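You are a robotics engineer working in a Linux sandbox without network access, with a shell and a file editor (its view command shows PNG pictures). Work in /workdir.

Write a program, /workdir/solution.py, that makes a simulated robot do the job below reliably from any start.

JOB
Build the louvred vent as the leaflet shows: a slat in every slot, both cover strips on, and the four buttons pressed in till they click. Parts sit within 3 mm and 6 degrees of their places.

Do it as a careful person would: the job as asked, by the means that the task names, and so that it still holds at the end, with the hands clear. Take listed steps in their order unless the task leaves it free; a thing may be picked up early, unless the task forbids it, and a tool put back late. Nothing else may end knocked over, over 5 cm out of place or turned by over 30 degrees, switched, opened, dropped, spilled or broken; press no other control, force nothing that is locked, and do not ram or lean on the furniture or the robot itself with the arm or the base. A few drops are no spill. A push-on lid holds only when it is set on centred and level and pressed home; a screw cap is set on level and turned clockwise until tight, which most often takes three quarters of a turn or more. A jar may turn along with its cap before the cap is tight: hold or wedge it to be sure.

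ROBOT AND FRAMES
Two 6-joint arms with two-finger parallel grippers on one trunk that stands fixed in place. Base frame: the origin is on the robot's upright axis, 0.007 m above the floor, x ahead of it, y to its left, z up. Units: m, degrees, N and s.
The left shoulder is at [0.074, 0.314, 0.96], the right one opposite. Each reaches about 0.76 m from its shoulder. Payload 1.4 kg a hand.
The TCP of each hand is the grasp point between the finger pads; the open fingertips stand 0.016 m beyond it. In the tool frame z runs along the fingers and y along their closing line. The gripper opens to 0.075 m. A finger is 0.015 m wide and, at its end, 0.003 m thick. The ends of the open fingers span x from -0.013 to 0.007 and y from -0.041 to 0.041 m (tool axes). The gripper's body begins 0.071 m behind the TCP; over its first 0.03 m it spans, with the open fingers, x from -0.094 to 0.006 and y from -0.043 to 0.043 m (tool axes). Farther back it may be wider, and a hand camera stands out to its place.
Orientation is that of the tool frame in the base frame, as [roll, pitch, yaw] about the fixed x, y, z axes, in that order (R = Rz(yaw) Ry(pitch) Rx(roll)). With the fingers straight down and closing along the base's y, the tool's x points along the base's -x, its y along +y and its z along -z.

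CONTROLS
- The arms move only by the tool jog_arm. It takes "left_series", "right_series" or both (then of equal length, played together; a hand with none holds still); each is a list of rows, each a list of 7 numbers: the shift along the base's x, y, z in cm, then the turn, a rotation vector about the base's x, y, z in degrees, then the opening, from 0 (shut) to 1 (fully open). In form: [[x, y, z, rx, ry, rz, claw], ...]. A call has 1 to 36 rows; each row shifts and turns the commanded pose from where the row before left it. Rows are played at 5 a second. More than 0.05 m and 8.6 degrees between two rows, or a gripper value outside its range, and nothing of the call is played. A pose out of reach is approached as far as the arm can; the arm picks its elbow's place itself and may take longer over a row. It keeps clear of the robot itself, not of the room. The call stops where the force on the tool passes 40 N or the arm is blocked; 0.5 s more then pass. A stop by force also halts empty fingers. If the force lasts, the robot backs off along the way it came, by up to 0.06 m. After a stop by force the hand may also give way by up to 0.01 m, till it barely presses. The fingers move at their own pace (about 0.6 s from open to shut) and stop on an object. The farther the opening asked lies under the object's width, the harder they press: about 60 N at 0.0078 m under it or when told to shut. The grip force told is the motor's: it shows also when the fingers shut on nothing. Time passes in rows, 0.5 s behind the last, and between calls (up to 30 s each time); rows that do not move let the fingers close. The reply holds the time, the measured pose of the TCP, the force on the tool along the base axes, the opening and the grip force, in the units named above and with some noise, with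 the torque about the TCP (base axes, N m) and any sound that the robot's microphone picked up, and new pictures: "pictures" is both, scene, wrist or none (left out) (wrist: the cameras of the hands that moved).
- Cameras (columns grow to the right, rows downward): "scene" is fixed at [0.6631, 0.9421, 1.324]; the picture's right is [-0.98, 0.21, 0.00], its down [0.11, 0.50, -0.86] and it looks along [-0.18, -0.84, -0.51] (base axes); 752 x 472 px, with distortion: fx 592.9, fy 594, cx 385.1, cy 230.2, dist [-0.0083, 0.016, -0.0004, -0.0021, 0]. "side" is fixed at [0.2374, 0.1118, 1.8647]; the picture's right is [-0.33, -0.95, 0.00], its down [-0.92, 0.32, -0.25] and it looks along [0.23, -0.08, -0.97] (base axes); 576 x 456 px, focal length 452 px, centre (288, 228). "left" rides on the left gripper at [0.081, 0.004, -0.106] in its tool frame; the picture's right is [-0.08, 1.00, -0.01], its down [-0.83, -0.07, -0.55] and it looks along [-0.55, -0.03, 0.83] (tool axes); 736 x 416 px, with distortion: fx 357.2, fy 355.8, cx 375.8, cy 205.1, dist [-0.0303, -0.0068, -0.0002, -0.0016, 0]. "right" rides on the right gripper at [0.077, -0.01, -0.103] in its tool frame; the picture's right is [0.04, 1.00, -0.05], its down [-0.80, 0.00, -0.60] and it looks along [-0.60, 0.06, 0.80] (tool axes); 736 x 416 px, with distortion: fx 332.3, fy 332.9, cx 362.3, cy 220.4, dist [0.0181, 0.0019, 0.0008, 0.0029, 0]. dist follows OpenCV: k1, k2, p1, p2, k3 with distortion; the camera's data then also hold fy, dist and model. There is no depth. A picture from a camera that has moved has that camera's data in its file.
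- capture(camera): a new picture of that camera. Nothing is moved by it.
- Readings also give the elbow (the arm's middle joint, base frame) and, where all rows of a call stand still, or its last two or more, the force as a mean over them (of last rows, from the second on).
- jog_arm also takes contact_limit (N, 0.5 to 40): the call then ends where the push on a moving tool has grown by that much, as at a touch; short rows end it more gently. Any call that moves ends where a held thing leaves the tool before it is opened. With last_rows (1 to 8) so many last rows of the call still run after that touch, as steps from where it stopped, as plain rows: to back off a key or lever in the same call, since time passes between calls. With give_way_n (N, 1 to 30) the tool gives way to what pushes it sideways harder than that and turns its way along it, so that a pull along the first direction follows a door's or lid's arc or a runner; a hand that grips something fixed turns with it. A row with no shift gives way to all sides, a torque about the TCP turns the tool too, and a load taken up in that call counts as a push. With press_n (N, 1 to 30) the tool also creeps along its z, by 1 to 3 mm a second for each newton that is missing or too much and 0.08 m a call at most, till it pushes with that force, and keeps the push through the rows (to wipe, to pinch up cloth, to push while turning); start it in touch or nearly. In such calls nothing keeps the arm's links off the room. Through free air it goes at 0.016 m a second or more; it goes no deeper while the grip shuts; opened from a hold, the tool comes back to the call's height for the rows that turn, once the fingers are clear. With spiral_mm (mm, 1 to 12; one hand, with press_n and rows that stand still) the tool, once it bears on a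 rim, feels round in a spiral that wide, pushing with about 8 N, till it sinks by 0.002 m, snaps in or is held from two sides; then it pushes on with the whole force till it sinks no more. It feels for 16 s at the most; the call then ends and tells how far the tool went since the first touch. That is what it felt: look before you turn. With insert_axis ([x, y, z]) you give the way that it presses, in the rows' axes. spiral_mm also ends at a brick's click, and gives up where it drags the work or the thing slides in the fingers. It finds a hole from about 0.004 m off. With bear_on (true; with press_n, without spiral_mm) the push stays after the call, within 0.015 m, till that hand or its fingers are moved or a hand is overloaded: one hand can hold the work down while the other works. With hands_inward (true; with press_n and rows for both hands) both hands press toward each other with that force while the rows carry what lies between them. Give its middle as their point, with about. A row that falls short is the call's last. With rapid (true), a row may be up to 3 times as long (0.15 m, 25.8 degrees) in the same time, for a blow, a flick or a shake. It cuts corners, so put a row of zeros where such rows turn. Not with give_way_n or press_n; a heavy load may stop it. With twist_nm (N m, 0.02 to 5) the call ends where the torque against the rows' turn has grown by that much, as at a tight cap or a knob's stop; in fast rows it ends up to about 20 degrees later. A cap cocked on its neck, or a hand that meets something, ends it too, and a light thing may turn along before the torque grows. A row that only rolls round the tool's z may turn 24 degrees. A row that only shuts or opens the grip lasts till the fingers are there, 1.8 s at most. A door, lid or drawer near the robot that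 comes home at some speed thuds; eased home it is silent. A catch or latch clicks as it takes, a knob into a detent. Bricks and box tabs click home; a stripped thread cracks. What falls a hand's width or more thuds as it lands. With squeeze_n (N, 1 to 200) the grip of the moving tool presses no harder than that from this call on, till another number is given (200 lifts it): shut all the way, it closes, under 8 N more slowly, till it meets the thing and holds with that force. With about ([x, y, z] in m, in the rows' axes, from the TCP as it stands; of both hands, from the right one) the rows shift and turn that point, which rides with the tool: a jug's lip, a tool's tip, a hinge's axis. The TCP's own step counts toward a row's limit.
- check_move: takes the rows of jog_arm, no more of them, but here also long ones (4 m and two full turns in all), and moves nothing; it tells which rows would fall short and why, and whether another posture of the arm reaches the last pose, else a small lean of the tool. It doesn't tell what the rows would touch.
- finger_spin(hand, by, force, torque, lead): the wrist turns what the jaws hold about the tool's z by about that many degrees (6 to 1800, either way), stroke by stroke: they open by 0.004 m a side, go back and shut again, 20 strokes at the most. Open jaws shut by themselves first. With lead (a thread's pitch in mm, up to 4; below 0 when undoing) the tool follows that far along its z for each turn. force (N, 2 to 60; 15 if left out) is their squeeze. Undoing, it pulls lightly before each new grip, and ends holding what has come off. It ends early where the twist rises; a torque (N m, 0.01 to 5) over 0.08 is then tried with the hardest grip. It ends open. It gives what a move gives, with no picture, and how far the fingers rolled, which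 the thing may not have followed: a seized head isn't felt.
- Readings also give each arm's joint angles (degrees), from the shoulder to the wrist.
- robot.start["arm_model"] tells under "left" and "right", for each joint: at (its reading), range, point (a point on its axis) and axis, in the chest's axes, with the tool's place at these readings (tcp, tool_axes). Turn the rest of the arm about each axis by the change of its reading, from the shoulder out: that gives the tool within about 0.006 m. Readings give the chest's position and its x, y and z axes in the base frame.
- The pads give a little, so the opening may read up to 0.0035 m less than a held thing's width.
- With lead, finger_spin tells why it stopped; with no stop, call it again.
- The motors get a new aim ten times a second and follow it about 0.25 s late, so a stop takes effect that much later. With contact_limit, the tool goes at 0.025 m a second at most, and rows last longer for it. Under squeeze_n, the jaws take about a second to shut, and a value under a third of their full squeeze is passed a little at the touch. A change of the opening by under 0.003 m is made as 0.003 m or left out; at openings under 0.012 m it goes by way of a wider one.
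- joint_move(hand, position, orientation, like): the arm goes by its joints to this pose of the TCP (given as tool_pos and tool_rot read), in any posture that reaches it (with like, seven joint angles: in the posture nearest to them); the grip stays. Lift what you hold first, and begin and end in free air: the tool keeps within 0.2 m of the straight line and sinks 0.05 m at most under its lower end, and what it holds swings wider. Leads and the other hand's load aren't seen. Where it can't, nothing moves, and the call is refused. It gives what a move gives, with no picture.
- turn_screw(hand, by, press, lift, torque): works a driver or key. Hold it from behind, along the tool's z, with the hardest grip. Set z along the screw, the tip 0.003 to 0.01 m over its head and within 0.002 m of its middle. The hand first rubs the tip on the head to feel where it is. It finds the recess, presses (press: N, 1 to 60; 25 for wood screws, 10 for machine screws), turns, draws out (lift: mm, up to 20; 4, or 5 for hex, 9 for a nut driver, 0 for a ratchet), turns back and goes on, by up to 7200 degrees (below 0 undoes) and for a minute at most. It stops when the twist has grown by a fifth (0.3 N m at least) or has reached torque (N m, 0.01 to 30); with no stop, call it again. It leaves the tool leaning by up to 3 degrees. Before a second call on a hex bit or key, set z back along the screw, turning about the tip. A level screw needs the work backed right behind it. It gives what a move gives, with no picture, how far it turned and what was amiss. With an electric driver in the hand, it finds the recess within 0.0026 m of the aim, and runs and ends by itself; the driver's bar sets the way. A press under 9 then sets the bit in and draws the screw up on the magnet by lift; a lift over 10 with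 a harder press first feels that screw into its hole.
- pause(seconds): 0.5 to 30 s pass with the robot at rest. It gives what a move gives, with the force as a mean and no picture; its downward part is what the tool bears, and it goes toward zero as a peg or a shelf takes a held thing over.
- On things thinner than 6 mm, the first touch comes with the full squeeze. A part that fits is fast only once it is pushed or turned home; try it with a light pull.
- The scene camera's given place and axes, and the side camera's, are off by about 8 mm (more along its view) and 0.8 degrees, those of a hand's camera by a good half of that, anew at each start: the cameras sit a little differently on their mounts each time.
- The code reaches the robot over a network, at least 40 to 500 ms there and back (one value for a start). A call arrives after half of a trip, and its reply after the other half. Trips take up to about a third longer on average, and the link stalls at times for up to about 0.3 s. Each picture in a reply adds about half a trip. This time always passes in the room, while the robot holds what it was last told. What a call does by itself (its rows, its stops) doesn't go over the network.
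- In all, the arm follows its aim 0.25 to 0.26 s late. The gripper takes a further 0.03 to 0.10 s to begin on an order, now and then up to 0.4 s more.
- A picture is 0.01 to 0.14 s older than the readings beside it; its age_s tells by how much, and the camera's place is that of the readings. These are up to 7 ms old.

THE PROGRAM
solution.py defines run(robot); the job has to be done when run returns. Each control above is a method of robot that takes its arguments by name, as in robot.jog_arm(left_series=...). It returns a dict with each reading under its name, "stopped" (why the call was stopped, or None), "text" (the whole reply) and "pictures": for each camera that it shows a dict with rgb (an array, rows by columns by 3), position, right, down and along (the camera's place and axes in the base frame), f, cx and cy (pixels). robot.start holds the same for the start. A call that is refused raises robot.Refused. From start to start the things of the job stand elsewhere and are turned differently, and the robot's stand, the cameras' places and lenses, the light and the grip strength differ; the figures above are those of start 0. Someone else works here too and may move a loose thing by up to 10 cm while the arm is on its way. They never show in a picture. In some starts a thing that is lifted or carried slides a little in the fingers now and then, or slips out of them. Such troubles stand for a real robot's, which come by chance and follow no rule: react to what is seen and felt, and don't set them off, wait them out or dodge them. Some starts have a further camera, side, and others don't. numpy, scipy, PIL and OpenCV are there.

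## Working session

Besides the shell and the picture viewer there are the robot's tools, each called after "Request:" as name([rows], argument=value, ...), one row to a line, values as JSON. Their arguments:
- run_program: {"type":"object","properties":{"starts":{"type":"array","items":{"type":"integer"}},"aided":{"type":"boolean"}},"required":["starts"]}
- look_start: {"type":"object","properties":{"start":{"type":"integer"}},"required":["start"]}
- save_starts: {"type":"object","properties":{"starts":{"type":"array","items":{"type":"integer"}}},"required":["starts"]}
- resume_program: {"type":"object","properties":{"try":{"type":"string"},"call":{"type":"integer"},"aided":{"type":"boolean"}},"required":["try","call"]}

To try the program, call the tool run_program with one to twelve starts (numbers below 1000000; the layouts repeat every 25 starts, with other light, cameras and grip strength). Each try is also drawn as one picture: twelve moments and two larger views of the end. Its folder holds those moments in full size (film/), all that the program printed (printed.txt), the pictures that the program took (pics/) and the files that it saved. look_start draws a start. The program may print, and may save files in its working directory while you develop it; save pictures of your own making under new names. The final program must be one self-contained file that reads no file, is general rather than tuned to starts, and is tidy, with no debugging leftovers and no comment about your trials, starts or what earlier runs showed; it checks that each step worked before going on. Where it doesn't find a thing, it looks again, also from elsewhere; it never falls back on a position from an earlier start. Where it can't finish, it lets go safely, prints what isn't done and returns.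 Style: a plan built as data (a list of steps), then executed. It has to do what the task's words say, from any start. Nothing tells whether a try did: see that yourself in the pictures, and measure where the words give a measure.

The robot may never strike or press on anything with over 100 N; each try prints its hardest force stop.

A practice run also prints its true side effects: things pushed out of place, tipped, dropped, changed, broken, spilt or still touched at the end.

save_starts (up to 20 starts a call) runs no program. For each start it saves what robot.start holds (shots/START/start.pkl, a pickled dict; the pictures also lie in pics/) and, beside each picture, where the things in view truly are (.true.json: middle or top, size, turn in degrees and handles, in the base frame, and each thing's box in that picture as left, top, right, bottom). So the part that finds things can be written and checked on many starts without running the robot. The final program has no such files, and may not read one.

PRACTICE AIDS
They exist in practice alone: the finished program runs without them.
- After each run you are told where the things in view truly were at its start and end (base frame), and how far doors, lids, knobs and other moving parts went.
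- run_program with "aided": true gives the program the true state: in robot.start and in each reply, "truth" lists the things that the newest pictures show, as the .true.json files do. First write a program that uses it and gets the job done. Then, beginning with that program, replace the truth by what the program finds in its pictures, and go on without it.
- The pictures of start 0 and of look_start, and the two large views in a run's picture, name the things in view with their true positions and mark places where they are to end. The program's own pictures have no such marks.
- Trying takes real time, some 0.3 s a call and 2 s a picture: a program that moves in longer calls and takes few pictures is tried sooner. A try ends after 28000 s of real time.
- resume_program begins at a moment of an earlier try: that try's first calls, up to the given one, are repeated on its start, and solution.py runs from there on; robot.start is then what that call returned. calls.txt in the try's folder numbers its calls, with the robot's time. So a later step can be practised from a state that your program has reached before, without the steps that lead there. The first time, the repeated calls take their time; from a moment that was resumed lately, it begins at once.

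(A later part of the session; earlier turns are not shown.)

```bash
cd /workdir && cat dev/src/g_cell.py dev/src/h_survey.py
```

```text
# ---------------------------------------------------------------- the work cell

SLIDE = spread(np.array([2.5, 0.9, 2.5]), np.array([0.8, 3.5, 0.8]))


class Setback(Exception):
    """A step did not work out; it may be tried again."""


class Part(Body):
    """A loose part. Its place may be unknown; its goal is where it is being taken, its seat where it was fitted."""

    def __init__(self, kind, place, known=True):
        super().__init__(kind.shape, place)
        self.kind, self.known = kind, known
        self.goal, self.seat, self.clicked = None, None, False


def between_pads(grip):
    """A held part's pose on the tool once the pads have centred and squared it."""
    normal = grip[:3, np.abs(grip[1, :3]).argmax()]
    normal = normal * np.sign(normal[1])
    touch = FINGERTIP * MM
    touch = touch - normal * ((touch - grip[:3, 3]) @ normal)
    return pose(touch * [1, 0, 1]) @ pose(rotation=rot(np.cross(normal, Y))) @ pose(-touch) @ grip


class Cell:
    """The robot, the jig and the parts. All poses are true ones, in the jig's axes."""

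    def __init__(self, robot):
        self.robot = robot
        self.hands = self.left, self.right = [Hand(name, robot.start) for name in ("left", "right")]
        self.calibration = Calibration(self.hands)
        self.fixtures = [Body(FRAME), Body(JIG)]
        self.parts = ([Part(SLATS, place) for place in RACK_PLACES]
                      + [Part(STRIPS, pose(STRIP_STORE), known=False) for _ in STRIP_PLACES]
                      + [Part(BUTTONS, place) for place in BLOCK_PLACES])
        self.clicks = 0
        self.setbacks = 0

    def varied(self, *choices):
        """The choices in another order after each setback of the present step."""
        first = self.setbacks % len(choices)
        return choices[first:] + choices[:first]

    def other(self, hand):
        return self.right if hand is self.left else self.left

    def holder(self):
        return next((hand for hand in self.hands if hand.part), None)

    def tool(self, hand):
        return self.calibration.tool(hand)

    def shoulder(self, hand):
        return carry(inv(self.calibration.jig), hand.points[0])

    def joints_for(self, hand, tool, near=None):
        """The joints that come nearest to a pose."""
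        joints, miss = self.calibration.joints_for(hand, tool, 0.5 * DEG, near)
        if miss > 0.025:
            raise Setback(f"a pose is out of the {hand.name} hand's reach")
        return joints

    def reaches(self, hand, *tools, margin=4 * DEG):
        return all(self.calibration.joints_for(hand, tool, margin)[1] < 1e-4 for tool in tools)

    def filled(self, seat):
        return any(part.seat is seat for part in self.parts)

    def vacant(self, places):
        there = [part.place[:3, 3] for part in self.parts if part.known]
        return [place for place in places if np.linalg.norm(there - place[:3, 3], axis=1).min() > 0.015]

    def bodies(self, without=()):
        return self.fixtures + [part for part in self.parts if part.known and part not in without]

    def forearm(self, hand, joints):
        _, points, axes = hand.chain(joints)
        along = unit(points[3] - points[2])
        place = pose(points[2], squared([np.cross(axes[2], along), axes[2], along]))
        return [Body(FOREARM, inv(self.calibration.jig) @ place)]

    def obstacles(self, hand):
        other = self.other(hand)
        arm = gripper(self.tool(other), other.gap) + self.forearm(other, other.joints)
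        return self.bodies([hand.part]) + arm + [Body(BACKDROP)]

    def room(self, hand, joints, obstacles, gap=None):
        """The clearance of the hand, its load and its forearm in a posture."""
        tool = self.calibration.tool(hand, joints)
        return clearance(self.moving(hand, tool, gap) + self.forearm(hand, joints), obstacles)

    def moving(self, hand, tool, gap=None):
        load = [Body(hand.part.shape, tool @ hand.grip)] if hand.part else []
        return gripper(tool, hand.gap if gap is None else gap) + load

    def crowded(self, hand, tool, distance):
        """Whether the hand would there be within this distance of the other hand."""
        other = self.other(hand)
        return clearance(self.moving(hand, tool), self.moving(other, self.tool(other)), distance) < distance

    def has_room(self, tool, gap, part):
        """Whether the fingers fit there, with the part between them, and the palm keeps clear of everything."""
        *fingers, palm = gripper(tool, gap)
        leeway = 0.005 if part in (self.left.part, self.right.part) else 0.0
        return (clearance(fingers, self.bodies([part])) > -0.002 - leeway
                and clearance([palm], self.bodies([part] if leeway else [])) > 0.004 - leeway)

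    # ------------------------------------------------------------ moving

    def take_in(self, reply):
        for hand in self.hands:
            hand.read(reply)
            if hand.part:
                hand.part.place = self.tool(hand) @ hand.grip
        self.clicks += len(re.findall("heard:.*(snap|click)", reply["text"]))
        return reply

    def send(self, hand, rows):
        """Plays rows; raises if they were cut short or a held part has gone."""
        for first in range(0, len(rows), 36):
            series = {hand.name + "_series": rows[first:first + 36]}
            reply = self.take_in(self.robot.jog_arm(pictures="none", **series))
            if reply["stopped"] or "out of reach" in reply["text"]:
                hand.lose_aim()
                self.take_in(self.robot.pause(seconds=0.5))
                self.check_grips()
                raise Setback(f"the {hand.name} hand was stopped: {reply['stopped']}")
            self.check_grips()

    def check_grips(self):
        for hand in self.hands:
            if hand.part and hand.gap < 0.3 * hand.width:
                part, hand.part = hand.part, None
                part.known = self.other(hand).part is part
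                hand.lose_aim()
                raise Setback(f"a {part.kind.name} slipped out of the {hand.name} hand")

    def anchor(self, hand):
        """Gives the arm an absolute command, so that its aim is known exactly."""
        hand.lose_aim()
        self.take_in(self.robot.joint_move(
            hand=hand.name, position=hand.told[:3, 3].tolist(), like=np.degrees(np.insert(hand.aim, 2, 0)).tolist(),
            orientation=Rotation.from_matrix(hand.told[:3, :3]).as_euler("xyz", degrees=True).tolist()))
        hand.adrift = False

    def push_offset(self, hand, joints, force, point):
        """How far past its place each joint must be aimed for a point of the tool to push with this force."""
        tool, jacobian = hand.jacobian(joints)
        force = self.calibration.jig[:3, :3] @ force
        return jacobian.T @ np.r_[force, np.cross(tool[:3, :3] @ point, force)] / STIFFNESS

    def lead(self, hand, *stages, pace=0.15, rest=1):
        """Leads the tool through stages: a pose, or a pose, a force to push with and where on the tool."""
        aims, joints = [], hand.joints
        for stage in stages:
            tool, *push = stage if isinstance(stage, tuple) else (stage,)
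            before, joints = joints, self.joints_for(hand, tool, joints)
            aims.append(hand.aim_for(joints, before) + (self.push_offset(hand, joints, *push) if push else 0))
        self.send(hand, [row for aim in aims for row in hand.rows_to(aim, pace)] + hand.still(rest))

    def miss(self, hand, tool, points, scale):
        """The worst distance of these points of the tool from where they should be."""
        return np.linalg.norm((carry(self.tool(hand), points) - carry(tool, points)) * scale, axis=1).max()

    def settle(self, hand, tool, tolerance, points=((0, 0, 0),), scale=(1, 1, 1), tries=6):
        """Corrects the pose until the joints' friction leaves it close enough."""
        for attempt in range(tries):
            if self.miss(hand, tool, points, scale) < tolerance * (1 + 0.6 * attempt / tries):
                return
            short = self.joints_for(hand, tool, hand.joints) - hand.joints
            self.check_arrival(hand, hand.joints + short)
            hand.trim = hand.trim + 0.25 * short * min(1, 1.5 * DEG / np.abs(short).max())
            self.lead(hand, tool)

    def check_arrival(self, hand, joints):
        if np.linalg.norm((hand.forward(joints) - hand.reading)[:3, 3]) > 0.018:
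            self.relax(hand)
            raise Setback(f"the {hand.name} hand was held up")

    def relax(self, hand):
        """Takes all push off the tool."""
        self.send(hand, hand.rows_to(hand.joints, 0.5) + hand.still())

    def room_along(self, hand, route):
        """The least clearance on the way through these postures, less what is wanted away from its two ends."""
        obstacles, worst = self.obstacles(hand), 1.0
        ends = [hand.forward(route[i])[:3, 3] for i in (0, -1)]
        rooms = [min(self.room(hand, route[i], obstacles), 0.005) - 0.003 for i in (0, -1)]
        for a, b in zip(route, route[1:]):
            for share in np.linspace(0, 1, 3 + int(np.abs(b - a).max() / (3 * DEG)))[1:]:
                joints = a + (b - a) * share
                wanted = min(rooms + 0.25 * np.linalg.norm(hand.forward(joints)[:3, 3] - ends, axis=1))
                worst = min(worst, self.room(hand, joints, obstacles) - min(wanted, 0.02))
        return worst

    def best_route(self, hand, tool):
        """The room on a way to a pose that rises and draws back as far as needed, and that way's postures."""
        goal, here = self.joints_for(hand, tool), self.tool(hand)
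        routes = []
        for steps in ((0, 0), (0, 1), (1, 0), (1, 1), (0, 2), (2, 0), (2, 2), (1, 3), (3, 1), (3, 3), (4, 4)):
            route = [hand.joints, goal]
            for n, end in zip(steps, (here, tool)):
                back = unit((self.shoulder(hand) - end[:3, 3]) * [1, 1, 0])
                via = pose(Z * 0.04 * min(n, 3) + back * 0.012 * n * (n - 1)) @ end
                route[-1:-1] = [self.calibration.joints_for(hand, via, 2 * DEG)[0]] if n else []
            routes.append((self.room_along(hand, route), route))
            if routes[-1][0] > 0:
                break
        return max(routes, key=lambda entry: entry[0])

    def travel(self, hand, tool, gap=None, may_ask_way=True):
        """Goes to a pose through free air; if the other hand is in the way, that one is parked first."""
        room, route = self.best_route(hand, tool)
        if may_ask_way and (room < -0.003 or self.crowded(hand, tool, 0.012)):
            self.park(self.other(hand), may_ask_way=False)
            room, route = self.best_route(hand, tool)
        if room < -0.015:
            raise Setback(f"the {hand.name} hand has no free way")
        if gap is not None:
            hand.claw = gap / FULL_GAP
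        hand.trim = np.zeros(6)
        aims = route[1:-1] + [hand.aim_for(route[-1], route[-2])]
        self.send(hand, [row for aim in aims for row in hand.rows_to(aim, 0.8)] + hand.still())
        self.check_arrival(hand, route[-1])
        if hand.adrift and clearance(self.moving(hand, self.tool(hand)), self.obstacles(hand)) > 0.02:
            self.anchor(hand)

    def go_by_readings(self, hand, tool):
        """Goes straight to a pose in the base frame; for high poses, while the jig's place isn't known."""
        joints, _ = hand.solve(tool, hand.posture_toward(tool[:3, 3]), hand.limits + [[3 * DEG], [-3 * DEG]])
        hand.claw = 1.0
        self.send(hand, hand.rows_to(joints, 0.8) + hand.still())
        if hand.adrift:
            self.anchor(hand)

    def park(self, hand, may_ask_way=True):
        """Draws a hand back, high and to its own side."""
        tool = pose((0.3, 0.4 * hand.side, 0.98), pointing(0, 8))
        if not self.calibration.knows(hand):
            self.go_by_readings(hand, tool)
        elif np.linalg.norm(hand.reading[:3, 3] - tool[:3, 3]) > 0.06:
            self.travel(hand, inv(self.calibration.jig) @ tool, may_ask_way=may_ask_way)

    def shift(self, hand, *vectors, pace=0.3):
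        """Moves the tool along straight legs, as far as the arm reaches."""
        here, joints, rows = self.tool(hand), hand.joints, []
        for total in np.cumsum(vectors, axis=0):
            before, joints = joints, self.calibration.joints_for(hand, pose(total) @ here, 0.5 * DEG, joints)[0]
            rows += hand.rows_to(hand.aim_for(joints, before), pace)
        self.send(hand, rows)

    def set_gap(self, hand, gap):
        hand.claw = min(1.0, gap / FULL_GAP)
        self.send(hand, hand.still(2))

    def grip(self, hand, part):
        """Shuts the fingers on a part and checks that it is between them."""
        grip, opened = inv(self.tool(hand)) @ part.place, hand.gap
        width = part.kind.size[np.abs(grip[1, :3]).argmax()]
        self.set_gap(hand, 0.0)
        if not width - 0.0045 < hand.gap < width + 0.002:
            self.set_gap(hand, opened)
            raise Setback(f"the {hand.name} hand missed a {part.kind.name}")
        hand.part, hand.width, hand.grip = part, width, between_pads(inv(self.tool(hand)) @ part.place)

    def release(self, hand, spare):
        hand.part = None
        self.set_gap(hand, hand.width + spare)

    # ------------------------------------------------------------ seeing

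    def view(self, hand):
        picture = self.robot.capture(camera=hand.name)["pictures"][hand.name]
        place, covariance = self.calibration.expect(hand)
        screens = [Body(body.shape, inv(place) @ body.place)
                   for each in self.hands for body in gripper(self.tool(each), each.gap)]
        view = View(picture, hand.palette, place, covariance, screens)
        view.hand = hand
        return view

    def fitted(self, views):
        unsure = max(np.trace(view.covariance[:3, :3]) for view in views) > (2.5 * MM) ** 2
        return best_fit(views, self.bodies(), *(((28, 10, 6, 3), 6) if unsure else ((12, 6, 3), 1)), plenty=0.6)

    def learn(self, fit):
        """Improves the calibration and the palettes from the views that match the fixtures well."""
        for view in fit.views:
            counts, shares = np.array([fit.support(body, view) for body in self.fixtures]).T
            if counts.sum() > 250 and counts @ shares > 0.45 * counts.sum():
                self.calibration.add(view.hand, view.place, fit.uncertainty(view))
                view.palette.learn(view, [body for body in self.bodies() if fit.support(body, view)[1] > 0.2])

    def look(self, hand):
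        view = self.view(hand)
        self.learn(self.fitted([view]))
        return view

    def sight(self, hands, part, doubt, *guesses):
        """Looks for a part where it should be, then farther off and where it might be; tells whether it is there."""
        views, expected, part.covariance = [self.view(hand) for hand in hands], part.place, doubt
        best = first = self.fitted(views)
        most = first.evidence() + 3
        loosest = (np.diag(doubt) * np.repeat([1, 0.01], 3)).argmax()
        stride = doubt[loosest] / np.sqrt(doubt[loosest, loosest])
        for centre, strides in [(c, 0) for c in (expected, *guesses)] + [(expected, n) for n in (2, -2, 4, -4, 7, -7)]:
            if strides and np.mean([best.put(best.places).support(part, view)[1] for view in views]) > 0.68:
                break
            first.put(first.places)
            part.place = nudge(centre, stride * strides)
            for twist in likely_twists(views, self.bodies(), part, doubt) + stride * strides:
                surprise = 1 + twist @ np.linalg.solve(doubt, twist) / 6
                first.put(first.places)
                part.place, part.covariance = nudge(centre, twist), doubt * surprise
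                fit = Fit(views, self.bodies(), (5, 3), first.priors[:-1] + [centre])
                merit = fit.evidence() - 4 * np.log(surprise) - 12 * (centre is not expected)
                most, best = max((most, best), (merit, fit), key=lambda entry: entry[0])
        count, share = best.put(best.places).support(part)
        there = share * min(1, count / 12) > (0.5 if self.holder() else 0.55)
        self.learn(best)
        part.place, part.covariance = part.place if there else expected, None
        for hand in self.hands:
            if hand.part is part:
                hand.grip = inv(self.tool(hand)) @ part.place
        return there

    def sight_held(self, hand):
        """Measures with both cameras how a held part has slid and turned between the pads."""
        tool = self.tool(hand)
        lever = swing(hand.part.place[:3, 3] - carry(tool, Z * 0.008), tool[:3, :3])
        if not self.sight(self.hands, hand.part, lever @ SLIDE @ lever.T):
            raise Setback(f"the {hand.part.kind.name} in the {hand.name} hand was not made out")

    def vantage(self, hand, points, yaw, pitch, distance):
        """A free pose, near the wished one, from which the hand's camera sees these points."""
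        middle, camera = np.mean(points, axis=0), hand.camera_on_tool()
        obstacles, best = self.obstacles(hand), (-1e9, None)
        changes = itertools.product((0, -20, 20, -40, 40, -65, 65), (0, -12, 12, -24, 24), (0, 0.04, 0.09, 0.15, 0.24))
        for cost, change in sorted((np.linalg.norm(np.divide(c, (50, 30, 0.08))), c) for c in changes):
            if -cost < best[0]:
                break
            turn = pointing(yaw + change[0], pitch + change[1])
            tool = pose(middle - turn @ (camera[:3, 3] + SIGHT * (distance + change[2])), turn)
            joints, miss = self.calibration.joints_for(hand, tool, 4 * DEG)
            if miss > 1e-4 or self.room(hand, joints, obstacles, FULL_GAP) < 0.025:
                continue
            eye = tool @ camera
            rays = np.asarray(points) - eye[:3, 3]
            local = rays @ eye[:3, :3]
            depth = cast(obstacles + gripper(tool, FULL_GAP), eye[:3, 3], unit(rays))[0]
            framed = np.all(np.abs(local[:, :2]) < local[:, 2:] * FIELD, axis=1)
            seen = framed & (depth > np.linalg.norm(rays, axis=1) - 4 * MM)
            best = max(best, (-cost - 6 * np.mean(~seen), tool), key=lambda entry: entry[0])
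        if best[1] is None:
            raise Setback(f"the {hand.name} hand has no place to look from")
        return best[1]

    def watch(self, hand, points, yaw, pitch, distance):
        """Brings a free hand's camera to bear on some points; its yaw counts toward the other arm."""
        yaw += self.varied(0, -25, 20)[0]
        self.travel(hand, self.vantage(hand, points, -yaw * hand.side, pitch, distance), gap=FULL_GAP)


# ---------------------------------------------------------------- finding the jig

STRETCHED = np.radians([60, 33, 66, 90, 0])


def sight_jig(cell, hand):
    """Finds the jig in an overview, knowing nothing of its place."""
    for x, y, yaw in ((0.37, 0.17, -10), (0.36, 0.08, 0), (0.35, 0.24, -25), (0.4, 0.0, -15)):
        cell.go_by_readings(hand, pose((x, y * hand.side, 0.97), pointing(yaw * hand.side, 5)))
        view = cell.view(hand)
        view.screens = gripper(inv(hand.camera_on_tool()), hand.gap)
        view.place = told = cell.calibration.jig @ view.place
        view.covariance, found = spread(15, 3), []
        for guess in guess_jig(view):
            view.place = inv(guess) @ told
            fit = best_fit([view], cell.bodies(), (32, 24, 8, 4), 2)
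            count, share = fit.support()
            found.append((share * min(1, count / 600), view.place, fit.uncertainty(view)))
        support, view.place, covariance = max(found, key=lambda entry: entry[0])
        if support > 0.5:
            cell.calibration.add(hand, view.place, covariance)
            hand.palette.learn(view, cell.bodies())
            return
    raise Setback(f"the {hand.name} camera doesn't show the jig")


def survey(cell):
    """Finds the jig with each hand, then looks at it from several sides to learn the arms' errors."""
    for hand in (cell.left, cell.right):
        cell.park(cell.other(hand))
        if not cell.calibration.knows(hand):
            sight_jig(cell, hand)
        for y, yaw, pitch, distance in ((0.12, 15, 10, 0.3), (0.03, 60, 20, 0.27), (0.02, 90, 30, 0.22),
                                        (0.24, -15, 15, 0.24), (0.15, 0, 30, 0.22)):
            cell.watch(hand, [(0, y * hand.side, 0.05)], yaw, pitch, distance)
            cell.look(hand)
        heading = hand.posture_toward(cell.calibration.jig[:3, 3])[0]
        cell.travel(hand, cell.calibration.tool(hand, np.r_[heading, STRETCHED]))
        cell.look(hand)
```

```bash
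cd /workdir && cat dev/src/h_take.py dev/src/k_buttons.py dev/src/z_plan.py
```

```text
# ---------------------------------------------------------------- finding, taking and pressing parts

LOOKOUTS = np.array([(x, y, 20) for x in (-70, 70) for y in (-340, -190, 0, 190, 340)]) * MM
FREE_SPOTS = np.array([(-10, -205, 8), (-10, -270, 8)] + [(-135, y, 0) for y in range(-300, 301, 100)]) * MM


def grasp_with(on_tool, on_part, turn):
    """The tool's pose on a part, turned so, that brings a point of the tool to a point of the part (mm)."""
    return pose((on_part - turn @ on_tool) * MM, turn)


def sweep(cell, spot, wide):
    """Views of a spot from several sides, by the hand on that side; the wider, the farther off."""
    hand = cell.left if spot[1] > 0.05 else cell.right
    marks = spot + wide * np.array([(x, y, 0) for x in (-0.11, -0.03, 0.05) for y in (-0.05, 0.05)])
    cell.park(cell.other(hand))
    views = []
    for yaw, pitch in ((0, 0), (75, 10), (-50, 10)):
        cell.watch(hand, marks, yaw, pitch, 0.16 + 0.12 * wide)
        views.append(cell.look(hand))
        views[-1].covariance = spread(0.5, 0.1)
    return views


def recognise(cell, part, views):
    """Searches the views for a part. Its place is known again if it explains edges that nothing else does."""
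    search, last, found = Search(views, cell.bodies(), part), part.place, []
    sockets = sorted(cell.vacant(part.kind.seats + part.kind.stores), key=lambda place: part.kind.apart(place, last))
    without = Fit(views, cell.bodies(), (3,))
    plain = without.evidence()
    shift, turn = part.kind.vagueness
    sockets = [(place, spread(shift, 1)) for place in sockets]
    for part.place, part.covariance in sockets[:1] + [(p, spread(shift, turn)) for p in search.guesses()] + sockets[1:3]:
        without.put(without.places)
        fit = best_fit(views, cell.bodies() + [part], (20, 10, 5, 3), 3, plenty=0.65)
        gain, (count, share) = fit.evidence() - plain, fit.support(part)
        tinted = 0.05 * np.clip(search.score(part.place), -2, 2)
        if gain > 2 + 0.07 * count and share + tinted > 0.63 - 0.02 * cell.setbacks:
            found.append((gain, part.place))
            if share > 0.76:
                break
    part.known, part.covariance = bool(found), None
    part.place = max(found, key=lambda entry: entry[0], default=(0, last))[1]


def find_lost(cell):
    """Looks for all parts whose places are unknown: where they were last, then all over the board."""
    views = []
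    for part in [part for part in cell.parts if not part.known]:
        last = np.clip(part.place[:3, 3], (-0.1, -0.38, 0.02), (0.08, 0.36, 0.02))
        if views:
            recognise(cell, part, views[-6:])
        for spot in [last] + sorted(LOOKOUTS, key=lambda spot: np.linalg.norm(spot - last)):
            if not part.known:
                views += sweep(cell, spot, 1.0)
                recognise(cell, part, views[-6:])
        if part.known and part.kind is BUTTONS and part.place[2, 2] < 0.9:
            part.known = False
            recognise(cell, part, sweep(cell, part.place[:3, 3], 0.15))
        if not part.known:
            raise Setback(f"a {part.kind.name} is not to be seen")


def next_loose(cell, kind, seat):
    """The part of this kind to fit next: the loose one nearest to the seat."""
    for hand in cell.hands:
        if hand.part and hand.part.kind is kind:
            return hand.part
    find_lost(cell)
    loose = [part for part in cell.parts if part.kind is kind and part.seat is None]
    return min(loose, key=lambda part: np.linalg.norm((part.place - seat)[:3, 3]))


def take(cell, hand, part, grasp, gap, doubt, out=Z):
    """Looks at a part from close by, grips it and draws it out along one of its own axes."""
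    if cell.crowded(hand, part.place @ grasp, 0.12):
        cell.park(cell.other(hand))
    expected = part.place
    cell.travel(hand, expected @ pose(out * 0.045) @ grasp, gap)
    part.known = cell.sight([hand], part, doubt)
    if not part.known or part.kind.apart(part.place, expected) > 0.012:
        raise Setback(f"a {part.kind.name} is not where it was")
    tool, way = part.place @ grasp, part.place[:3, :3] @ out
    try:
        cell.lead(hand, pose(way * 0.025) @ tool, tool, pace=0.3)
        cell.settle(hand, tool, 1.6 * MM, tries=4)
        cell.grip(hand, part)
    finally:
        cell.shift(hand, way * 0.022, way * 0.022, Z * 0.01)


def put_down(cell, hand):
    """Lets go of the held part low over the board, where it falls the least and is easily taken again."""
    part, choices = hand.part, []
    cell.park(cell.other(hand))
    obstacles = cell.obstacles(hand)
    for spot, yaw, pitch in itertools.product(FREE_SPOTS, range(-90, 121, 30), range(-40, 60, 5)):
        turn = pointing(-yaw * hand.side, pitch) @ hand.grip[:3, :3]
        height = 0.001 - (part.shape.feelers @ turn[2]).min()
        cost = np.ptp(part.shape.feelers @ turn[2]) + 0.1 * spot[0] + 0.01 * abs(turn[0, 2])
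        choices.append((cost, pose(spot + Z * height, turn) @ inv(hand.grip)))
    for _, tool in sorted(choices, key=lambda entry: entry[0]):
        if clearance(cell.moving(hand, tool, hand.width + 0.012), obstacles) > -0.001 and cell.reaches(hand, tool):
            break
    else:
        raise Setback(f"there is no place to put the {part.kind.name} down")
    cell.travel(hand, pose(Z * 0.03) @ tool)
    cell.lead(hand, tool)
    part.known = False
    cell.release(hand, 0.012)
    cell.shift(hand, Z * 0.02, Z * 0.04)


def check_seat(cell, hands, part, seat, doubt):
    """Looks for a part that was let go: in its seat, and where it was left."""
    left, part.place = part.place, seat
    if not cell.sight(hands, part, doubt, left):
        part.known = False
        raise Setback(f"the {part.kind.name} is not in its place")


def press_on(cell, point, forces):
    """Pushes straight down on a point with shut fingertips, harder and harder; gives the hand that did it."""
    for pitch, hand in itertools.product(range(10, 50, 4), cell.hands):
        reach = point - cell.shoulder(hand)
        tool = grasp_with(FINGERTIP, point / MM, pointing(np.arctan2(reach[1], reach[0]) / DEG, pitch))
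        if cell.reaches(hand, tool, pose(Z * 0.03) @ tool):
            break
    else:
        raise Setback("no hand reaches the place to press on")
    cell.park(cell.other(hand))
    cell.travel(hand, pose(Z * 0.03) @ tool, gap=0.0)
    cell.look(hand)
    try:
        cell.lead(hand, pose(Z * 0.003) @ tool)
        cell.settle(hand, pose(Z * 0.003) @ tool, 0.9 * MM, [FINGERTIP * MM], (1, 1, 0.4))
        push_down(cell, hand, tool, FINGERTIP * MM, forces)
    finally:
        cell.shift(hand, Z * 0.04)
    cell.set_gap(hand, 0.04)
    return hand


def push_down(cell, hand, tool, point, forces):
    """Pushes down with one force after another until a click is heard, then eases off."""
    heard = cell.clicks
    for force in forces:
        cell.lead(hand, (tool, -Z * force, point), pace=0.3, rest=3)
        if cell.clicks > heard:
            break
    cell.lead(hand, tool, pace=0.4)


# ---------------------------------------------------------------- buttons
# A button's own axes: z up along its stem, from the underside of its head.

GRIPPED_PUSHES = (3, 8, 12, 16)     # beyond these the pads slide on the head
FINGERTIP_PUSHES = (3, 9, 15, 19, 23, 26, 29)
RELAYS = BUTTON_PLACES[2:]     # both hands reach these holes
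HALF_IN = 11.0     # at this height (mm) the hole guides the stem, and the catch is still out of reach
BUTTON_GAP = 0.028
BUTTON_DOUBT = spread(np.array([0.3, 0.3, 2.5]), 0.1)
HEAD_GRASPS = [grasp_with(FINGERTIP, (-1.5, 0, 2.5), pointing(0, pitch))
               for pitch in (12, 18, 24, 29, 33, 37, 40, 43, 46, 48)]
SIDE_GRASPS = [grasp_with((1.3, 0, 13), (0, 0, 3.5), pointing(0, pitch))
               for pitch in (46, 53, 40, 60, -33, -40, 80, -55, 100, -80, 120, -110, 150, -150)]


def in_hole(button, hole):
    return np.linalg.norm((button.place - hole)[:2, 3]) < 2 * MM and BUTTONS.apart(button.place, hole) < 12 * MM


def facing(cell, hand, button, place, grasp, margin, up=0.0):
    """A button's place, turned about its stem so that the hand can hold it so far (mm) above; None if it can't."""
    ahead = unit((place[:3, 3] - cell.shoulder(hand)) * [1, 1, 0])

    def awkwardness(turned):
        _, closing, along = (turned @ grasp)[:3, :3].T
        return 2 * abs(closing[2]) + along @ (Z - ahead) + 9 * (closing @ np.cross(Z, ahead) < -0.4)

    spun = [place @ pose(rotation=rot(Z * spin * DEG)) for spin in range(0, 360, 10)]
    for turned in sorted(spun, key=awkwardness)[:8]:
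        tool, hover = (pose(Z * height * MM) @ turned @ grasp for height in (up, 30))
        if cell.reaches(hand, tool, hover, margin=margin) and cell.has_room(tool, BUTTON_GAP, button):
            return turned


def fetch_button(cell, button, seat):
    """Lifts a button with the steepest grasp in which the hand also reaches its seat, or else a hole on the way."""
    upright = button.place[2, 2] > 0.9
    ways = [(hand, grasp, facing(cell, hand, button, button.place, grasp, 4 * DEG))
            for grasp, hand in itertools.product(HEAD_GRASPS if upright else SIDE_GRASPS, cell.hands)]
    ways = [way for way in ways if way[2] is not None]
    if not ways:
        button.known = False
        raise Setback("no hand can take the button as it lies")
    goals = list(itertools.product([seat] + cell.vacant(RELAYS), (22, 14, 8, 4)))
    if not any(in_hole(button, hole) for hole in RELAYS):
        goals = goals[:2] + goals[4:] + goals[2:4]
    plans = ((hole, hand, grasp, place) for (hole, margin), (hand, grasp, place) in itertools.product(goals, ways)
             if facing(cell, hand, button, hole, grasp, margin * DEG, 0 if upright else HALF_IN / 2) is not None)
    button.goal, hand, grasp, button.place = next(plans, (None, *ways[0]))
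    take(cell, hand, button, grasp, BUTTON_GAP, spread(0.4, 1) if upright else spread(1.2, 4), button.place[2, :3])


def set_button(cell, hand, seat):
    """Lowers the held button into the hole that is its goal, pushes it home if that is its seat, and lets go.

    If its stem lands on the rim, it is lifted and aimed anew.
    """
    button, hole = hand.part, hand.part.goal

    def stage(up):
        return pose(Z * up * MM) @ turned @ inv(hand.grip)

    def way():
        found = None if hole is None else facing(cell, hand, button, hole, inv(hand.grip), 0.0, HALF_IN / 2)
        if found is None:
            put_down(cell, hand)
            raise Setback("the button needs another grasp")
        return found

    turned = way()
    cell.park(cell.other(hand))
    cell.travel(hand, stage(30))
    cell.watch(cell.other(hand), hole[:3, 3] + np.outer((0.003, 0.012, 0.022), Z), 60, 20, 0.2)
    for _ in range(5):
        cell.sight_held(hand)
        turned = way()
        cell.lead(hand, stage(BUTTON_STEM + 3))
        cell.settle(hand, stage(BUTTON_STEM + 3), 1.0 * MM, carry(hand.grip, [-Z * BUTTON_STEM * MM]), (1, 1, 0.4))
        heard = cell.clicks
        try:
            cell.lead(hand, stage(16), (stage(HALF_IN + 1), -Z * 0.5, hand.grip[:3, 3]), pace=0.08, rest=2)
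            if button.place[2, 3] - hole[2, 3] > 15 * MM:
                continue
            if hole is seat and carry(inv(hand.grip), FINGER_END * MM)[:, 2].min() > 0:
                push_down(cell, hand, stage(1), hand.grip[:3, 3], GRIPPED_PUSHES)
            cell.relax(hand)
            cell.release(hand, 0.012)
        finally:
            button.clicked = cell.clicks > heard
            if button.clicked and hand.part:
                cell.release(hand, 0.012)
            rise = hole[2, 3] + 0.03 - button.place[2, 3] if hand.part else 0.045
            cell.shift(hand, Z * rise / 2, Z * rise / 2)
        return check_seat(cell, cell.hands, button, hole, BUTTON_DOUBT)
    raise Setback("the button did not enter its hole")


def fit_button(cell, seat):
    button = next_loose(cell, BUTTONS, seat)
    for _ in range(3):
        if cell.holder() or not (button.clicked or in_hole(button, seat)):
            if not cell.holder():
                fetch_button(cell, button, seat)
            set_button(cell, cell.holder(), seat)
    if in_hole(button, seat) and not button.clicked:
        heard = cell.clicks
        try:
            hand = press_on(cell, seat[:3, 3] + Z * (BUTTON_TOP + 2) * MM, FINGERTIP_PUSHES)
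        finally:
            button.clicked = cell.clicks > heard
        check_seat(cell, [hand], button, seat, BUTTON_DOUBT)
    button.seat = next((hole for hole in BUTTON_PLACES if button.clicked and in_hole(button, hole)), None)
    if button.seat is None:
        button.clicked = False
        raise Setback("the button has not clicked home")
    button.place = button.seat


# ---------------------------------------------------------------- the plan

def clear_hands(cell):
    if cell.holder():
        put_down(cell, cell.holder())
    for hand in cell.hands:
        cell.park(hand)


Step = collections.namedtuple("Step", "name action seat")

PLAN = [
    Step("find the jig", survey, None),
    Step("find the strips", find_lost, None),
    *(Step(f"slat {k}", fit_slat, seat) for k, seat in enumerate(SLOT_PLACES, 1)),
    *(Step(f"cover strip {k}", fit_strip, seat) for k, seat in enumerate(STRIP_PLACES, 1)),
    *(Step(f"button {k}", fit_button, seat) for k, seat in enumerate(BUTTON_PLACES, 1)),
    Step("clear the hands", clear_hands, None),
]
TRIES = 7


def carry_out(cell, plan):
    """Works on the first step that isn't done, again and again; gives the steps that are left."""
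    done, tries = set(), collections.Counter()
    while True:
        left = [step for step in plan if not (step.name in done if step.seat is None else cell.filled(step.seat))]
        if not left or tries[left[0].name] == TRIES:
            return left
        name, action, seat = left[0]
        cell.setbacks = tries[name]
        tries[name] += 1
        try:
            action(cell) if seat is None else action(cell, seat)
            done.add(name)
        except (Setback, cell.robot.Refused) as trouble:
            print(f"{name}: {trouble}")


def run(robot):
    cell = Cell(robot)
    left = carry_out(cell, PLAN[:-1]) + carry_out(cell, PLAN[-1:])
    print("Not done: " + ", ".join(step.name for step in left) if left else "The vent is built.")
```

```bash
cd /workdir && cat dev/src/i_slats.py dev/src/j_strips.py dev/src/d_wsearch.py
```

```text
# ---------------------------------------------------------------- slats
# A slat's own axes: x along it, y through its faces, z toward the edge by which it is held.

SLAT_CORNERS = np.array([(x, 0, z) for x in (-1, 1) for z in (-1, 1)]) * SLAT_SIZE / 2 * MM


def edge_grasp(lean, along, depth=16):
    """The tool's pose on a slat held by its faces at a long edge, leaning along it."""
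    return grasp_with(FINGERTIP, (along, 0, SLAT_SIZE[2] / 2 - depth), pointing(0, lean))


def width_grasp(lean, along):
    """The tool's pose on a slat that lies flat and is held across its width."""
    return grasp_with(FINGERTIP, (along, -SLAT_SIZE[1] / 2, 0), rot(-X * np.pi / 2) @ pointing(0, lean))


def fetch_slat(cell, slat):
    """Lifts a slat: by its edge where it stands or leans, else across its width."""
    grasps = [(edge_grasp(lean, along, depth), 0.024, Z)
              for depth in (16, 10) for along in (-20, -45, 15) for lean in (22, 28, 34, 41, 12, 0)]
    grasps += [(width_grasp(lean, along), 0.056, Y) for along in (32, -48) for lean in (20, 28, 36, 44, 10, 0)]
    for (grasp, gap, out), hand, turn in itertools.product(grasps, cell.hands, HALF_TURNS):
        place = slat.place @ turn
        tool, hover = place @ grasp, place @ pose(out * 0.045) @ grasp
        if (place[:3, :3] @ out)[2] > 0.45 and cell.reaches(hand, tool, hover) and cell.has_room(tool, gap, slat):
            slat.place = place
            return take(cell, hand, slat, grasp, gap, spread(1.5, 1), out)
    slat.known = False
    raise Setback("no hand can take the slat as it lies")


def slat_stage(slot, far_up, along, off_wall, tilt):
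    """A slat's pose with its far lower corner so far (mm) from its home, and its near end raised by tilt."""
    corner = SLAT_CORNERS[2]
    return slot @ pose(corner + np.array([along, off_wall, far_up]) * MM, rot(Y * tilt * DEG)) @ pose(-corner)


def slat_heights(place, slot):
    """How far (mm) a slat's near and far end are up the slot from their homes."""
    ends = carry(inv(slot) @ place, SLAT_CORNERS[[0, 2]] * X)
    return ends[ends[:, 0].argsort(), 2] / MM


def fits_slot(cell, grasp, slot, margin):
    """Whether the right hand can insert a slat that it holds so."""
    tip = carry(grasp, FINGERTIP * MM)
    tools = [slat_stage(slot, *stage) @ grasp for stage in ((54, 0, 7, 3), (18, 0, 0, 0))]
    return (abs(grasp[1, 1]) > 0.9 and grasp[2, 2] < 0 and abs(tip[0]) < 0.045 and tip[2] > -0.004
            and cell.reaches(cell.right, *tools, margin=margin))


def can_share(giver, grasp, room):
    return clearance(gripper(grasp, 0.03), gripper(inv(giver.grip), giver.gap)) > room


def overlooking(taker, place, grasp):
    """The pose from which the taker sees the upper face of a slat that is held out to it."""
    return place @ pose(rotation=rot(X * taker.side * 35 * DEG)) @ pose(Z * 0.075) @ grasp


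def plan_meeting(cell, giver, slot):
    """The taker's grasp, the slat's place in the air, and the half turn from the giver's axes to the taker's."""
    taker = cell.other(giver)
    middle = carry(inv(cell.calibration.jig), (0.53, 0.02, 0.75)) * [1, 1, 0] + Z * 0.18
    for along, margin, lean in itertools.product((-8, -25, 10, -38), (20, 12, 5), (22, 27, 32, 37, 42)):
        grasp = edge_grasp(lean, along)
        if taker is cell.right and not fits_slot(cell, grasp, slot, margin * DEG):
            continue
        turns = [turn for turn in HALF_TURNS if can_share(giver, turn @ grasp, 0.003)]
        for ahead, yaw, roll, turn in itertools.product((0, 0.05), cell.varied(0, 20, -20), (90, 65, 115), turns):
            place = pose(middle + (X + Z) * ahead, rot(Z * yaw * DEG) @ rot(-X * taker.side * roll * DEG))
            held = place @ turn @ inv(giver.grip)
            way_in = overlooking(taker, place, grasp), place @ pose(Z * 0.04) @ grasp, place @ grasp
            if (cell.reaches(giver, held) and cell.reaches(taker, *way_in)
                    and clearance(gripper(held, FULL_GAP) + gripper(way_in[2], FULL_GAP),
                                  cell.bodies([giver.part])) > 0.02):
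                return grasp, place, turn
    raise Setback("the hands cannot pass the slat")


def hand_over(cell, giver, slot):
    """The other hand takes the slat in the air, by a long edge."""
    taker, slat = cell.other(giver), giver.part
    grasp, meeting, turn = plan_meeting(cell, giver, slot)
    giver.grip, slat.place = giver.grip @ turn, slat.place @ turn
    waiting = overlooking(taker, meeting, grasp)
    if cell.crowded(taker, waiting, 0.07):
        cell.park(giver)
    cell.travel(taker, waiting, gap=0.06)
    cell.travel(giver, meeting @ inv(giver.grip))
    cell.sight_held(giver)
    tool, way = slat.place @ grasp, slat.place[:3, 2]
    if not (can_share(giver, grasp, 0.0) and cell.reaches(taker, tool, margin=0.0)):
        raise Setback("the slat has slid in the fingers")
    taker.claw = 0.03 / FULL_GAP
    try:
        cell.lead(taker, pose(way * 0.04) @ tool, pose(way * 0.02) @ tool, tool, pace=0.35)
        cell.settle(taker, tool, 1.5 * MM, tries=3)
        cell.grip(taker, slat)
    except Setback:
        cell.shift(taker, way * 0.04)
        raise
    cell.release(giver, 0.025)
    out = -cell.tool(giver)[:3, 2]
    out = unit(out - slat.place[:3, 0] * (out @ slat.place[:3, 0]))
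    cell.shift(giver, out * 0.035, (Y * giver.side + Z * 0.4) * 0.06, pace=0.6)


def insert_slat(cell, slot):
    """Dips the far corner into its slot, slides it against the slot's end, then swings the near end in."""
    hand, slat = cell.right, cell.right.part
    stop = 30 if slot is SLOT_PLACES[0] else 18     # at the first slot the end rail is in the fingers' way

    def stage(far_up, along, off_wall, tilt, push=(0, 0, 0)):
        place = slat_stage(slot, far_up, along, off_wall, tilt)
        return place @ inv(hand.grip), slot[:3, :3] @ push, carry(hand.grip, SLAT_CORNERS[2])

    cell.travel(hand, stage(62, -2.3, 14, 3)[0])
    marks = np.r_[carry(slat.place, SLAT_CORNERS), carry(slot, SLAT_CORNERS[[1, 3]]) + (0, 0.025, 0.006)]
    cell.watch(cell.left, marks, 70, 18, 0.22)
    cell.sight_held(hand)
    if not fits_slot(cell, inv(hand.grip), slot, 0.0):
        raise Setback("the slat has slid in the fingers")
    try:
        hover = stage(50.5, -2.3, 5.2, 3)
        cell.lead(hand, hover)
        cell.settle(hand, hover[0], 1.1 * MM, carry(hand.grip, SLAT_CORNERS[[0, 2]]), (1, 0.7, 0.5))
        cell.lead(hand, stage(43, -2.3, -0.6, 3), stage(41, 1.5, -0.8, 3, (1.2, 0, 0)),
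                  stage(35, 1.0, -0.8, 1.5, (1.2, 0, 0)), stage(stop, 0.5, -0.3, 0.3), pace=0.08)
        for sway in (1, -1, 1, -1, None):
            cell.sight_held(hand)
            heights = slat_heights(slat.place, slot)
            astray = np.abs(carry(inv(slot) @ slat.place, SLAT_CORNERS[[0, 2]])[:, 1]).max() > 6 * MM
            if heights.max() < stop + 4.5 and not astray:
                break
            if astray or sway is None:
                raise Setback("the slat did not enter its slot")
            shove = stage(heights[1] - 2, 0, 0, 0, (1.5 * sway, 0.5 * sway, -1.5))
            cell.lead(hand, shove, stage(stop, 0, 0, 0), pace=0.08)
        cell.relax(hand)
        cell.release(hand, 0.008)
    finally:
        way_out = np.clip(52 - slat_heights(slat.place, slot).min(), 5, 40) if hand.part else 25
        cell.shift(hand, -SLOT_DOWN * way_out * MM, Z * (0.02 if hand.part else 0.05))


def fit_slat(cell, slot):
    slat = next_loose(cell, SLATS, slot)
    hands, doubt = cell.hands, spread(np.array([0.5, 0.4, 6]), np.array([0.7, 1, 0.2]), slot[:3, :3])
    if cell.holder() or SLATS.apart(slat.place, slot) > 12 * MM:
        if not cell.holder():
            fetch_slat(cell, slat)
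        if cell.right.part and not fits_slot(cell, inv(cell.right.grip), slot, 0.0):
            hand_over(cell, cell.right, slot)
        if cell.left.part:
            hand_over(cell, cell.left, slot)
        insert_slat(cell, slot)
    else:
        ends = carry(slat.place, [(x, 0, 0.02 * np.sign(slat.place[2, 2])) for x in (-0.04, 0.04)])
        hands = [press_on(cell, ends[ends[:, 2].argmax()], (2, 5))[0]]
    check_seat(cell, hands, slat, slot, doubt)
    if slat_heights(slat.place, slot).max() > 1.8 or SLATS.apart(slat.place, slot) > 5 * MM:
        raise Setback("the slat is not home")
    slat.seat = slat.place = slot


# ---------------------------------------------------------------- cover strips
# A strip's own axes: x across it, y along it, z up through its holes.

PIN_HOLES = np.array([(0, y, -STRIP_SIZE[2] / 2) for y in (-PIN_Y, PIN_Y)]) * MM
STRIP_GAP = 0.043
SHORT_OF_PINS = 2.0


def flat_grasp(lean, along):
    """The tool's pose on a strip held across its width, leaning along it."""
    return grasp_with(FINGERTIP, (0, along, -STRIP_SIZE[2] / 2), pointing(90, lean))


def strip_stage(seat, tilt, up, ahead=0.0):
    """A strip's pose with its holes so far (mm) over the frame and its far edge raised by tilt."""
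    pivot = Z * STRIP_SIZE[2] / 2 * MM
    return pose(seat[:3, 3] - pivot + np.array([ahead, 0, up]) * MM, rot(-Y * tilt * DEG) @ seat[:3, :3]) @ pose(pivot)


def lowest_stage(tilt):
    """How high the holes still are (mm) when the lower edge of a tilted strip meets the frame."""
    return STRIP_SIZE[0] / 2 * np.sin(tilt * DEG) + 0.5


def laying(cell, hand, strip, grasp, seat, margin):
    """The least tilt, and the seat's way round, with which the hand can lay a strip held so; or None."""
    for tilt, turned in itertools.product((8, 12, 16, 20, 24, 28, 32, 36), (seat, seat @ HALF_TURNS[3])):
        tools = [strip_stage(turned, tilt, up) @ grasp for up in (lowest_stage(tilt), 26)]
        if cell.reaches(hand, *tools, margin=margin) and cell.has_room(tools[0], 0.038, strip):
            return tilt, turned


def taking(cell, hand, strip, grasp):
    """The strip's place, turned so that the hand can take it with this grasp; or None."""
    for place in (strip.place @ turn for turn in HALF_TURNS):
        tool = place @ grasp
        if place[2, 2] > 0.5 and cell.reaches(hand, tool, pose(Z * 0.045) @ tool) and cell.has_room(tool, STRIP_GAP, strip):
            return place


def fetch_strip(cell, strip, seat):
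    """Lifts a strip with the hand and the grasp that can lay it flattest."""
    choices = []
    for hand, along, lean in itertools.product(cell.hands, (-35, -65, -90, -110), (20, 27, 33, 39)):
        grasp = flat_grasp(lean, along)
        place = taking(cell, hand, strip, grasp)
        way = None if place is None else laying(cell, hand, strip, grasp, seat, 5 * DEG)
        if way:
            choices.append((way[0] - 0.12 * along + 0.05 * lean, hand, grasp, place))
    if not choices:
        strip.known = False
        raise Setback("no hand can bring the strip to its place")
    _, hand, grasp, strip.place = min(choices, key=lambda entry: entry[0])
    take(cell, hand, strip, grasp, STRIP_GAP, spread(1.5, 0.7))


def pin_offsets(place, seat):
    """Where (mm) the mouths of a strip's two pin holes are from the feet of their pins."""
    mouths = carry(place, PIN_HOLES * [1, np.sign(place[1, 1]), np.sign(place[2, 2])])
    return (mouths - carry(seat, PIN_HOLES)) / MM


def lay_strip(cell, hand, seat):
    """Sets the tilted strip down a little short of its place and slides it on till its holes catch on the pins."""
    strip, other = hand.part, cell.other(hand)

    def stage(up, ahead=0.0, push=(0, 0, 0)):
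        return strip_stage(turned, tilt, up, ahead) @ inv(hand.grip), np.array(push), hand.grip[:3, 3]

    def way():
        found = (laying(cell, hand, strip, inv(hand.grip), seat, 3 * DEG)
                 or laying(cell, hand, strip, inv(hand.grip), seat, 0.5 * DEG))
        if not found:
            put_down(cell, hand)
            raise Setback("the strip has slid in the fingers")
        return found

    cell.park(other)
    tilt, turned = way()
    cell.travel(hand, stage(24)[0])
    marks = carry(seat, [(0, y * other.side, z) for y in (0.02, 0.055, 0.09, 0.13) for z in (0.006, 0.03)])
    cell.watch(other, marks, 45, 15, 0.2)
    for _ in range(4):
        cell.sight_held(hand)
        tilt, turned = way()
        low, hover = lowest_stage(tilt), stage(14, -SHORT_OF_PINS)
        cell.lead(hand, hover)
        cell.settle(hand, hover[0], 1.0 * MM, carry(hand.grip, PIN_HOLES), (0.7, 1, 0.3))
        try:
            cell.lead(hand, stage(9, -SHORT_OF_PINS), stage(8, -SHORT_OF_PINS, (0, 0, -1.5)),
                      stage(low, 0, (2.5, 0, -1.5)), stage(low, 0, (0.7, 0, -2)), pace=0.08, rest=2)
            cell.sight_held(hand)
            offsets = pin_offsets(strip.place, seat)
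            if np.linalg.norm(offsets[:, :2], axis=1).max() < 1.5 and offsets[:, 2].max() < max(low + 1.2, 7.5):
                cell.lead(hand, (cell.tool(hand), (0.3, 0, -0.3), hand.grip[:3, 3]), pace=0.3)
                return cell.release(hand, 0.01)
        finally:
            cell.shift(hand, Z * 0.015, Z * (0.003 if hand.part else 0.03))
    raise Setback("the strip did not go over its pins")


def fit_strip(cell, seat):
    strip, hands = next_loose(cell, STRIPS, seat), cell.hands
    offsets = pin_offsets(strip.place, seat)
    if cell.holder() or np.linalg.norm(offsets[:, :2], axis=1).max() > 2 or offsets[:, 2].max() > 9:
        if not cell.holder():
            fetch_strip(cell, strip, seat)
        lay_strip(cell, cell.holder(), seat)
    else:
        hands = [press_on(cell, carry(seat, PIN_HOLES[offsets[:, 2].argmax()] * (1, 0.6, -1)), (3, 6))[0]]
    check_seat(cell, hands, strip, seat, spread(1.0, np.array([0.5, 3, 0.5])))
    if np.linalg.norm(pin_offsets(strip.place, seat), axis=1).max() > 1.8 or abs(strip.place[2, 0]) > 6 * DEG:
        raise Setback("the strip is not home")
    strip.seat = strip.place = seat


# ---------------------------------------------------------------- searching for loose parts

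VOXEL = 4 * MM
SEARCHED = np.array([[-0.24, -0.5, -0.008], [0.24, 0.5, 0.08]])
SHADED_WOOD = np.array([0.0, 0.2, 0.25])
TINTS = np.array([NOTHING, BOARD, RED, RED, PALE, PALE, PALE, BOARD, NOTHING, NOTHING])


def tints_seen(view, expected):
    """Each pixel's tint: dark board, red wood, light wood, or none where it may be light wood in the shade."""
    looks, palette = looks_of(cv2.GaussianBlur(view.image, (0, 0), 1.0)), view.palette
    board = expected == BOARD
    if board.any():
        looks = looks - np.median(looks[board], axis=0) + LOOKS[BOARD]
    materials = [BOARD, RED, COVER, PALE, BEECH, TABLE]
    misfits = [np.sum(((looks - look) / (SCATTER * (0.7, 1, 1) + doubt)) ** 2, axis=-1)
               for look, doubt in [*zip(palette.looks[materials], palette.doubt[materials]), (SHADED_WOOD, 0)]]
    return TINTS[materials + [NOTHING]][np.argmin(misfits, axis=0)]


def blotches(view):
    """How much each pixel stands out from its surroundings, from -0.4 to 0.6."""
    rgb = view.image.astype(np.uint8)
    odd = np.linalg.norm((looks_of(rgb) - looks_of(cv2.medianBlur(rgb, 61))) / SCATTER, axis=-1)
    return np.minimum(cv2.GaussianBlur(odd, (0, 0), 2), 1) - 0.4


def evidence(view, bodies, tint, points):
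    """For each point: above zero if the view shows the tint there unexpectedly, below if another."""
    expected, depth = view.expected(bodies)
    explained = cv2.dilate(np.isin(TINTS[expected], (tint, NOTHING)).astype(np.uint8), np.ones((5, 5))) > 0
    seen = tints_seen(view, expected)
    votes = np.select([seen == tint, seen == NOTHING], [np.where(explained, 0.1, 1.0), 0.0], -1.5)
    bare_table = cv2.erode((expected == TABLE).astype(np.uint8), np.ones((9, 9))) > 0
    votes[bare_table] = blotches(view)[bare_table]
    pixels = view.project(points)
    shown = np.flatnonzero(view.inside(pixels))
    columns, rows = np.rint(pixels[shown]).astype(int).T
    result = np.zeros(len(points))
    distances = np.linalg.norm(points[shown] - view.place[:3, 3], axis=1)
    result[shown] = votes[rows, columns] * (distances < depth[rows, columns])
    return result


class Search:
    """Where, in a grid over the board, views show a part's tint that the known bodies don't explain."""

    def __init__(self, views, bodies, part):
        self.kind = part.kind
        self.grid = np.stack(np.meshgrid(*(np.arange(*span, VOXEL) for span in SEARCHED.T), indexing="ij"), axis=-1)
        points = self.grid.reshape(-1, 3)
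        field = sum(evidence(view, bodies, part.kind.tint, points) for view in views)
        nearness = 1 / (1 + np.sum((points - part.place[:3, 3]) ** 2, axis=1) / 0.25 ** 2)
        self.field = np.minimum(field, field * nearness).reshape(self.grid.shape[:3])
        sky = Z * 8.0
        rays = unit(self.grid[:, :, 0].reshape(-1, 3) - sky)
        ground = np.maximum(sky[2] + cast(bodies, sky, rays)[0] * rays[:, 2], TABLE_TOP * MM)
        self.ground = ground.reshape(self.grid.shape[:2])

    def cells(self, points):
        cells = np.rint((points - SEARCHED[0]) / VOXEL).astype(int)
        return tuple(np.moveaxis(np.clip(cells, 0, np.array(self.field.shape) - 1), -1, 0))

    def score(self, place):
        return self.field[self.cells(carry(place, self.kind.beads[:, :3]))].mean()

    def rest(self, trials):
        """Lowers each trial (x, y, yaw, pitch, roll) until it touches; gives scores, heights and rotations."""
        turns = Rotation.from_euler("ZYX", trials[:, 2:]).as_matrix() @ self.kind.lying
        beads = np.einsum("pij,nj->pni", turns, self.kind.beads[:, :3])
        beads[..., :2] += trials[:, None, :2]
        ground = self.ground[self.cells(beads)[:2]]
        heights = (ground + self.kind.beads[:, 3] - beads[..., 2]).max(axis=1)
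        beads[..., 2] += heights[:, None]
        return self.field[self.cells(beads)].mean(axis=1) - 25 * (heights - ground.mean(axis=1)), heights, turns

    def guesses(self, count=4):
        """Places where the part could rest on the known bodies and explain what the views show, best first."""
        chance, tilts = np.random.default_rng(0), self.kind.tilts
        over = self.grid[..., 2] - self.ground[..., None]
        appeal = np.maximum(self.field * (over > 0) * (over < 0.035), 0).max(axis=2).ravel() ** 2 + 1e-9
        seeds = self.grid[:, :, 0, :2].reshape(-1, 2)[chance.choice(len(appeal), 20000, p=appeal / appeal.sum())]
        trials = np.c_[seeds, chance.uniform(-np.pi, np.pi, len(seeds)),
                       chance.normal(0, tilts, (len(seeds), 2)) * (chance.random((len(seeds), 2)) < 0.4)]
        for size in (1.0, 0.7, 0.5, 0.3, 0.2, 0.1):
            trials = trials[best_apart(trials[:, :2], self.rest(trials)[0], 12, 0.03, 25)]
            jitter = chance.normal(0, 1, (12, len(trials), 5)) * (chance.random((12, len(trials), 5)) < 0.5)
            trials = np.r_[trials, (trials + jitter * size * [0.012, 0.012, 0.12, *tilts / 2]).reshape(-1, 5)]
        scores, heights, turns = self.rest(trials)
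        return [pose((*trials[i, :2], heights[i]), turns[i]) for i in best_apart(trials[:, :2], scores, count, 0.015)]


def best_apart(marks, scores, count, apart, each=1):
    """Indices of the best few in each of the best neighbourhoods."""
    left, chosen = np.argsort(-scores), []
    while len(left) and count:
        near = np.linalg.norm(marks[left] - marks[left[0]], axis=1) < apart
        chosen, left, count = chosen + list(left[near][:each]), left[~near], count - 1
    return chosen
```

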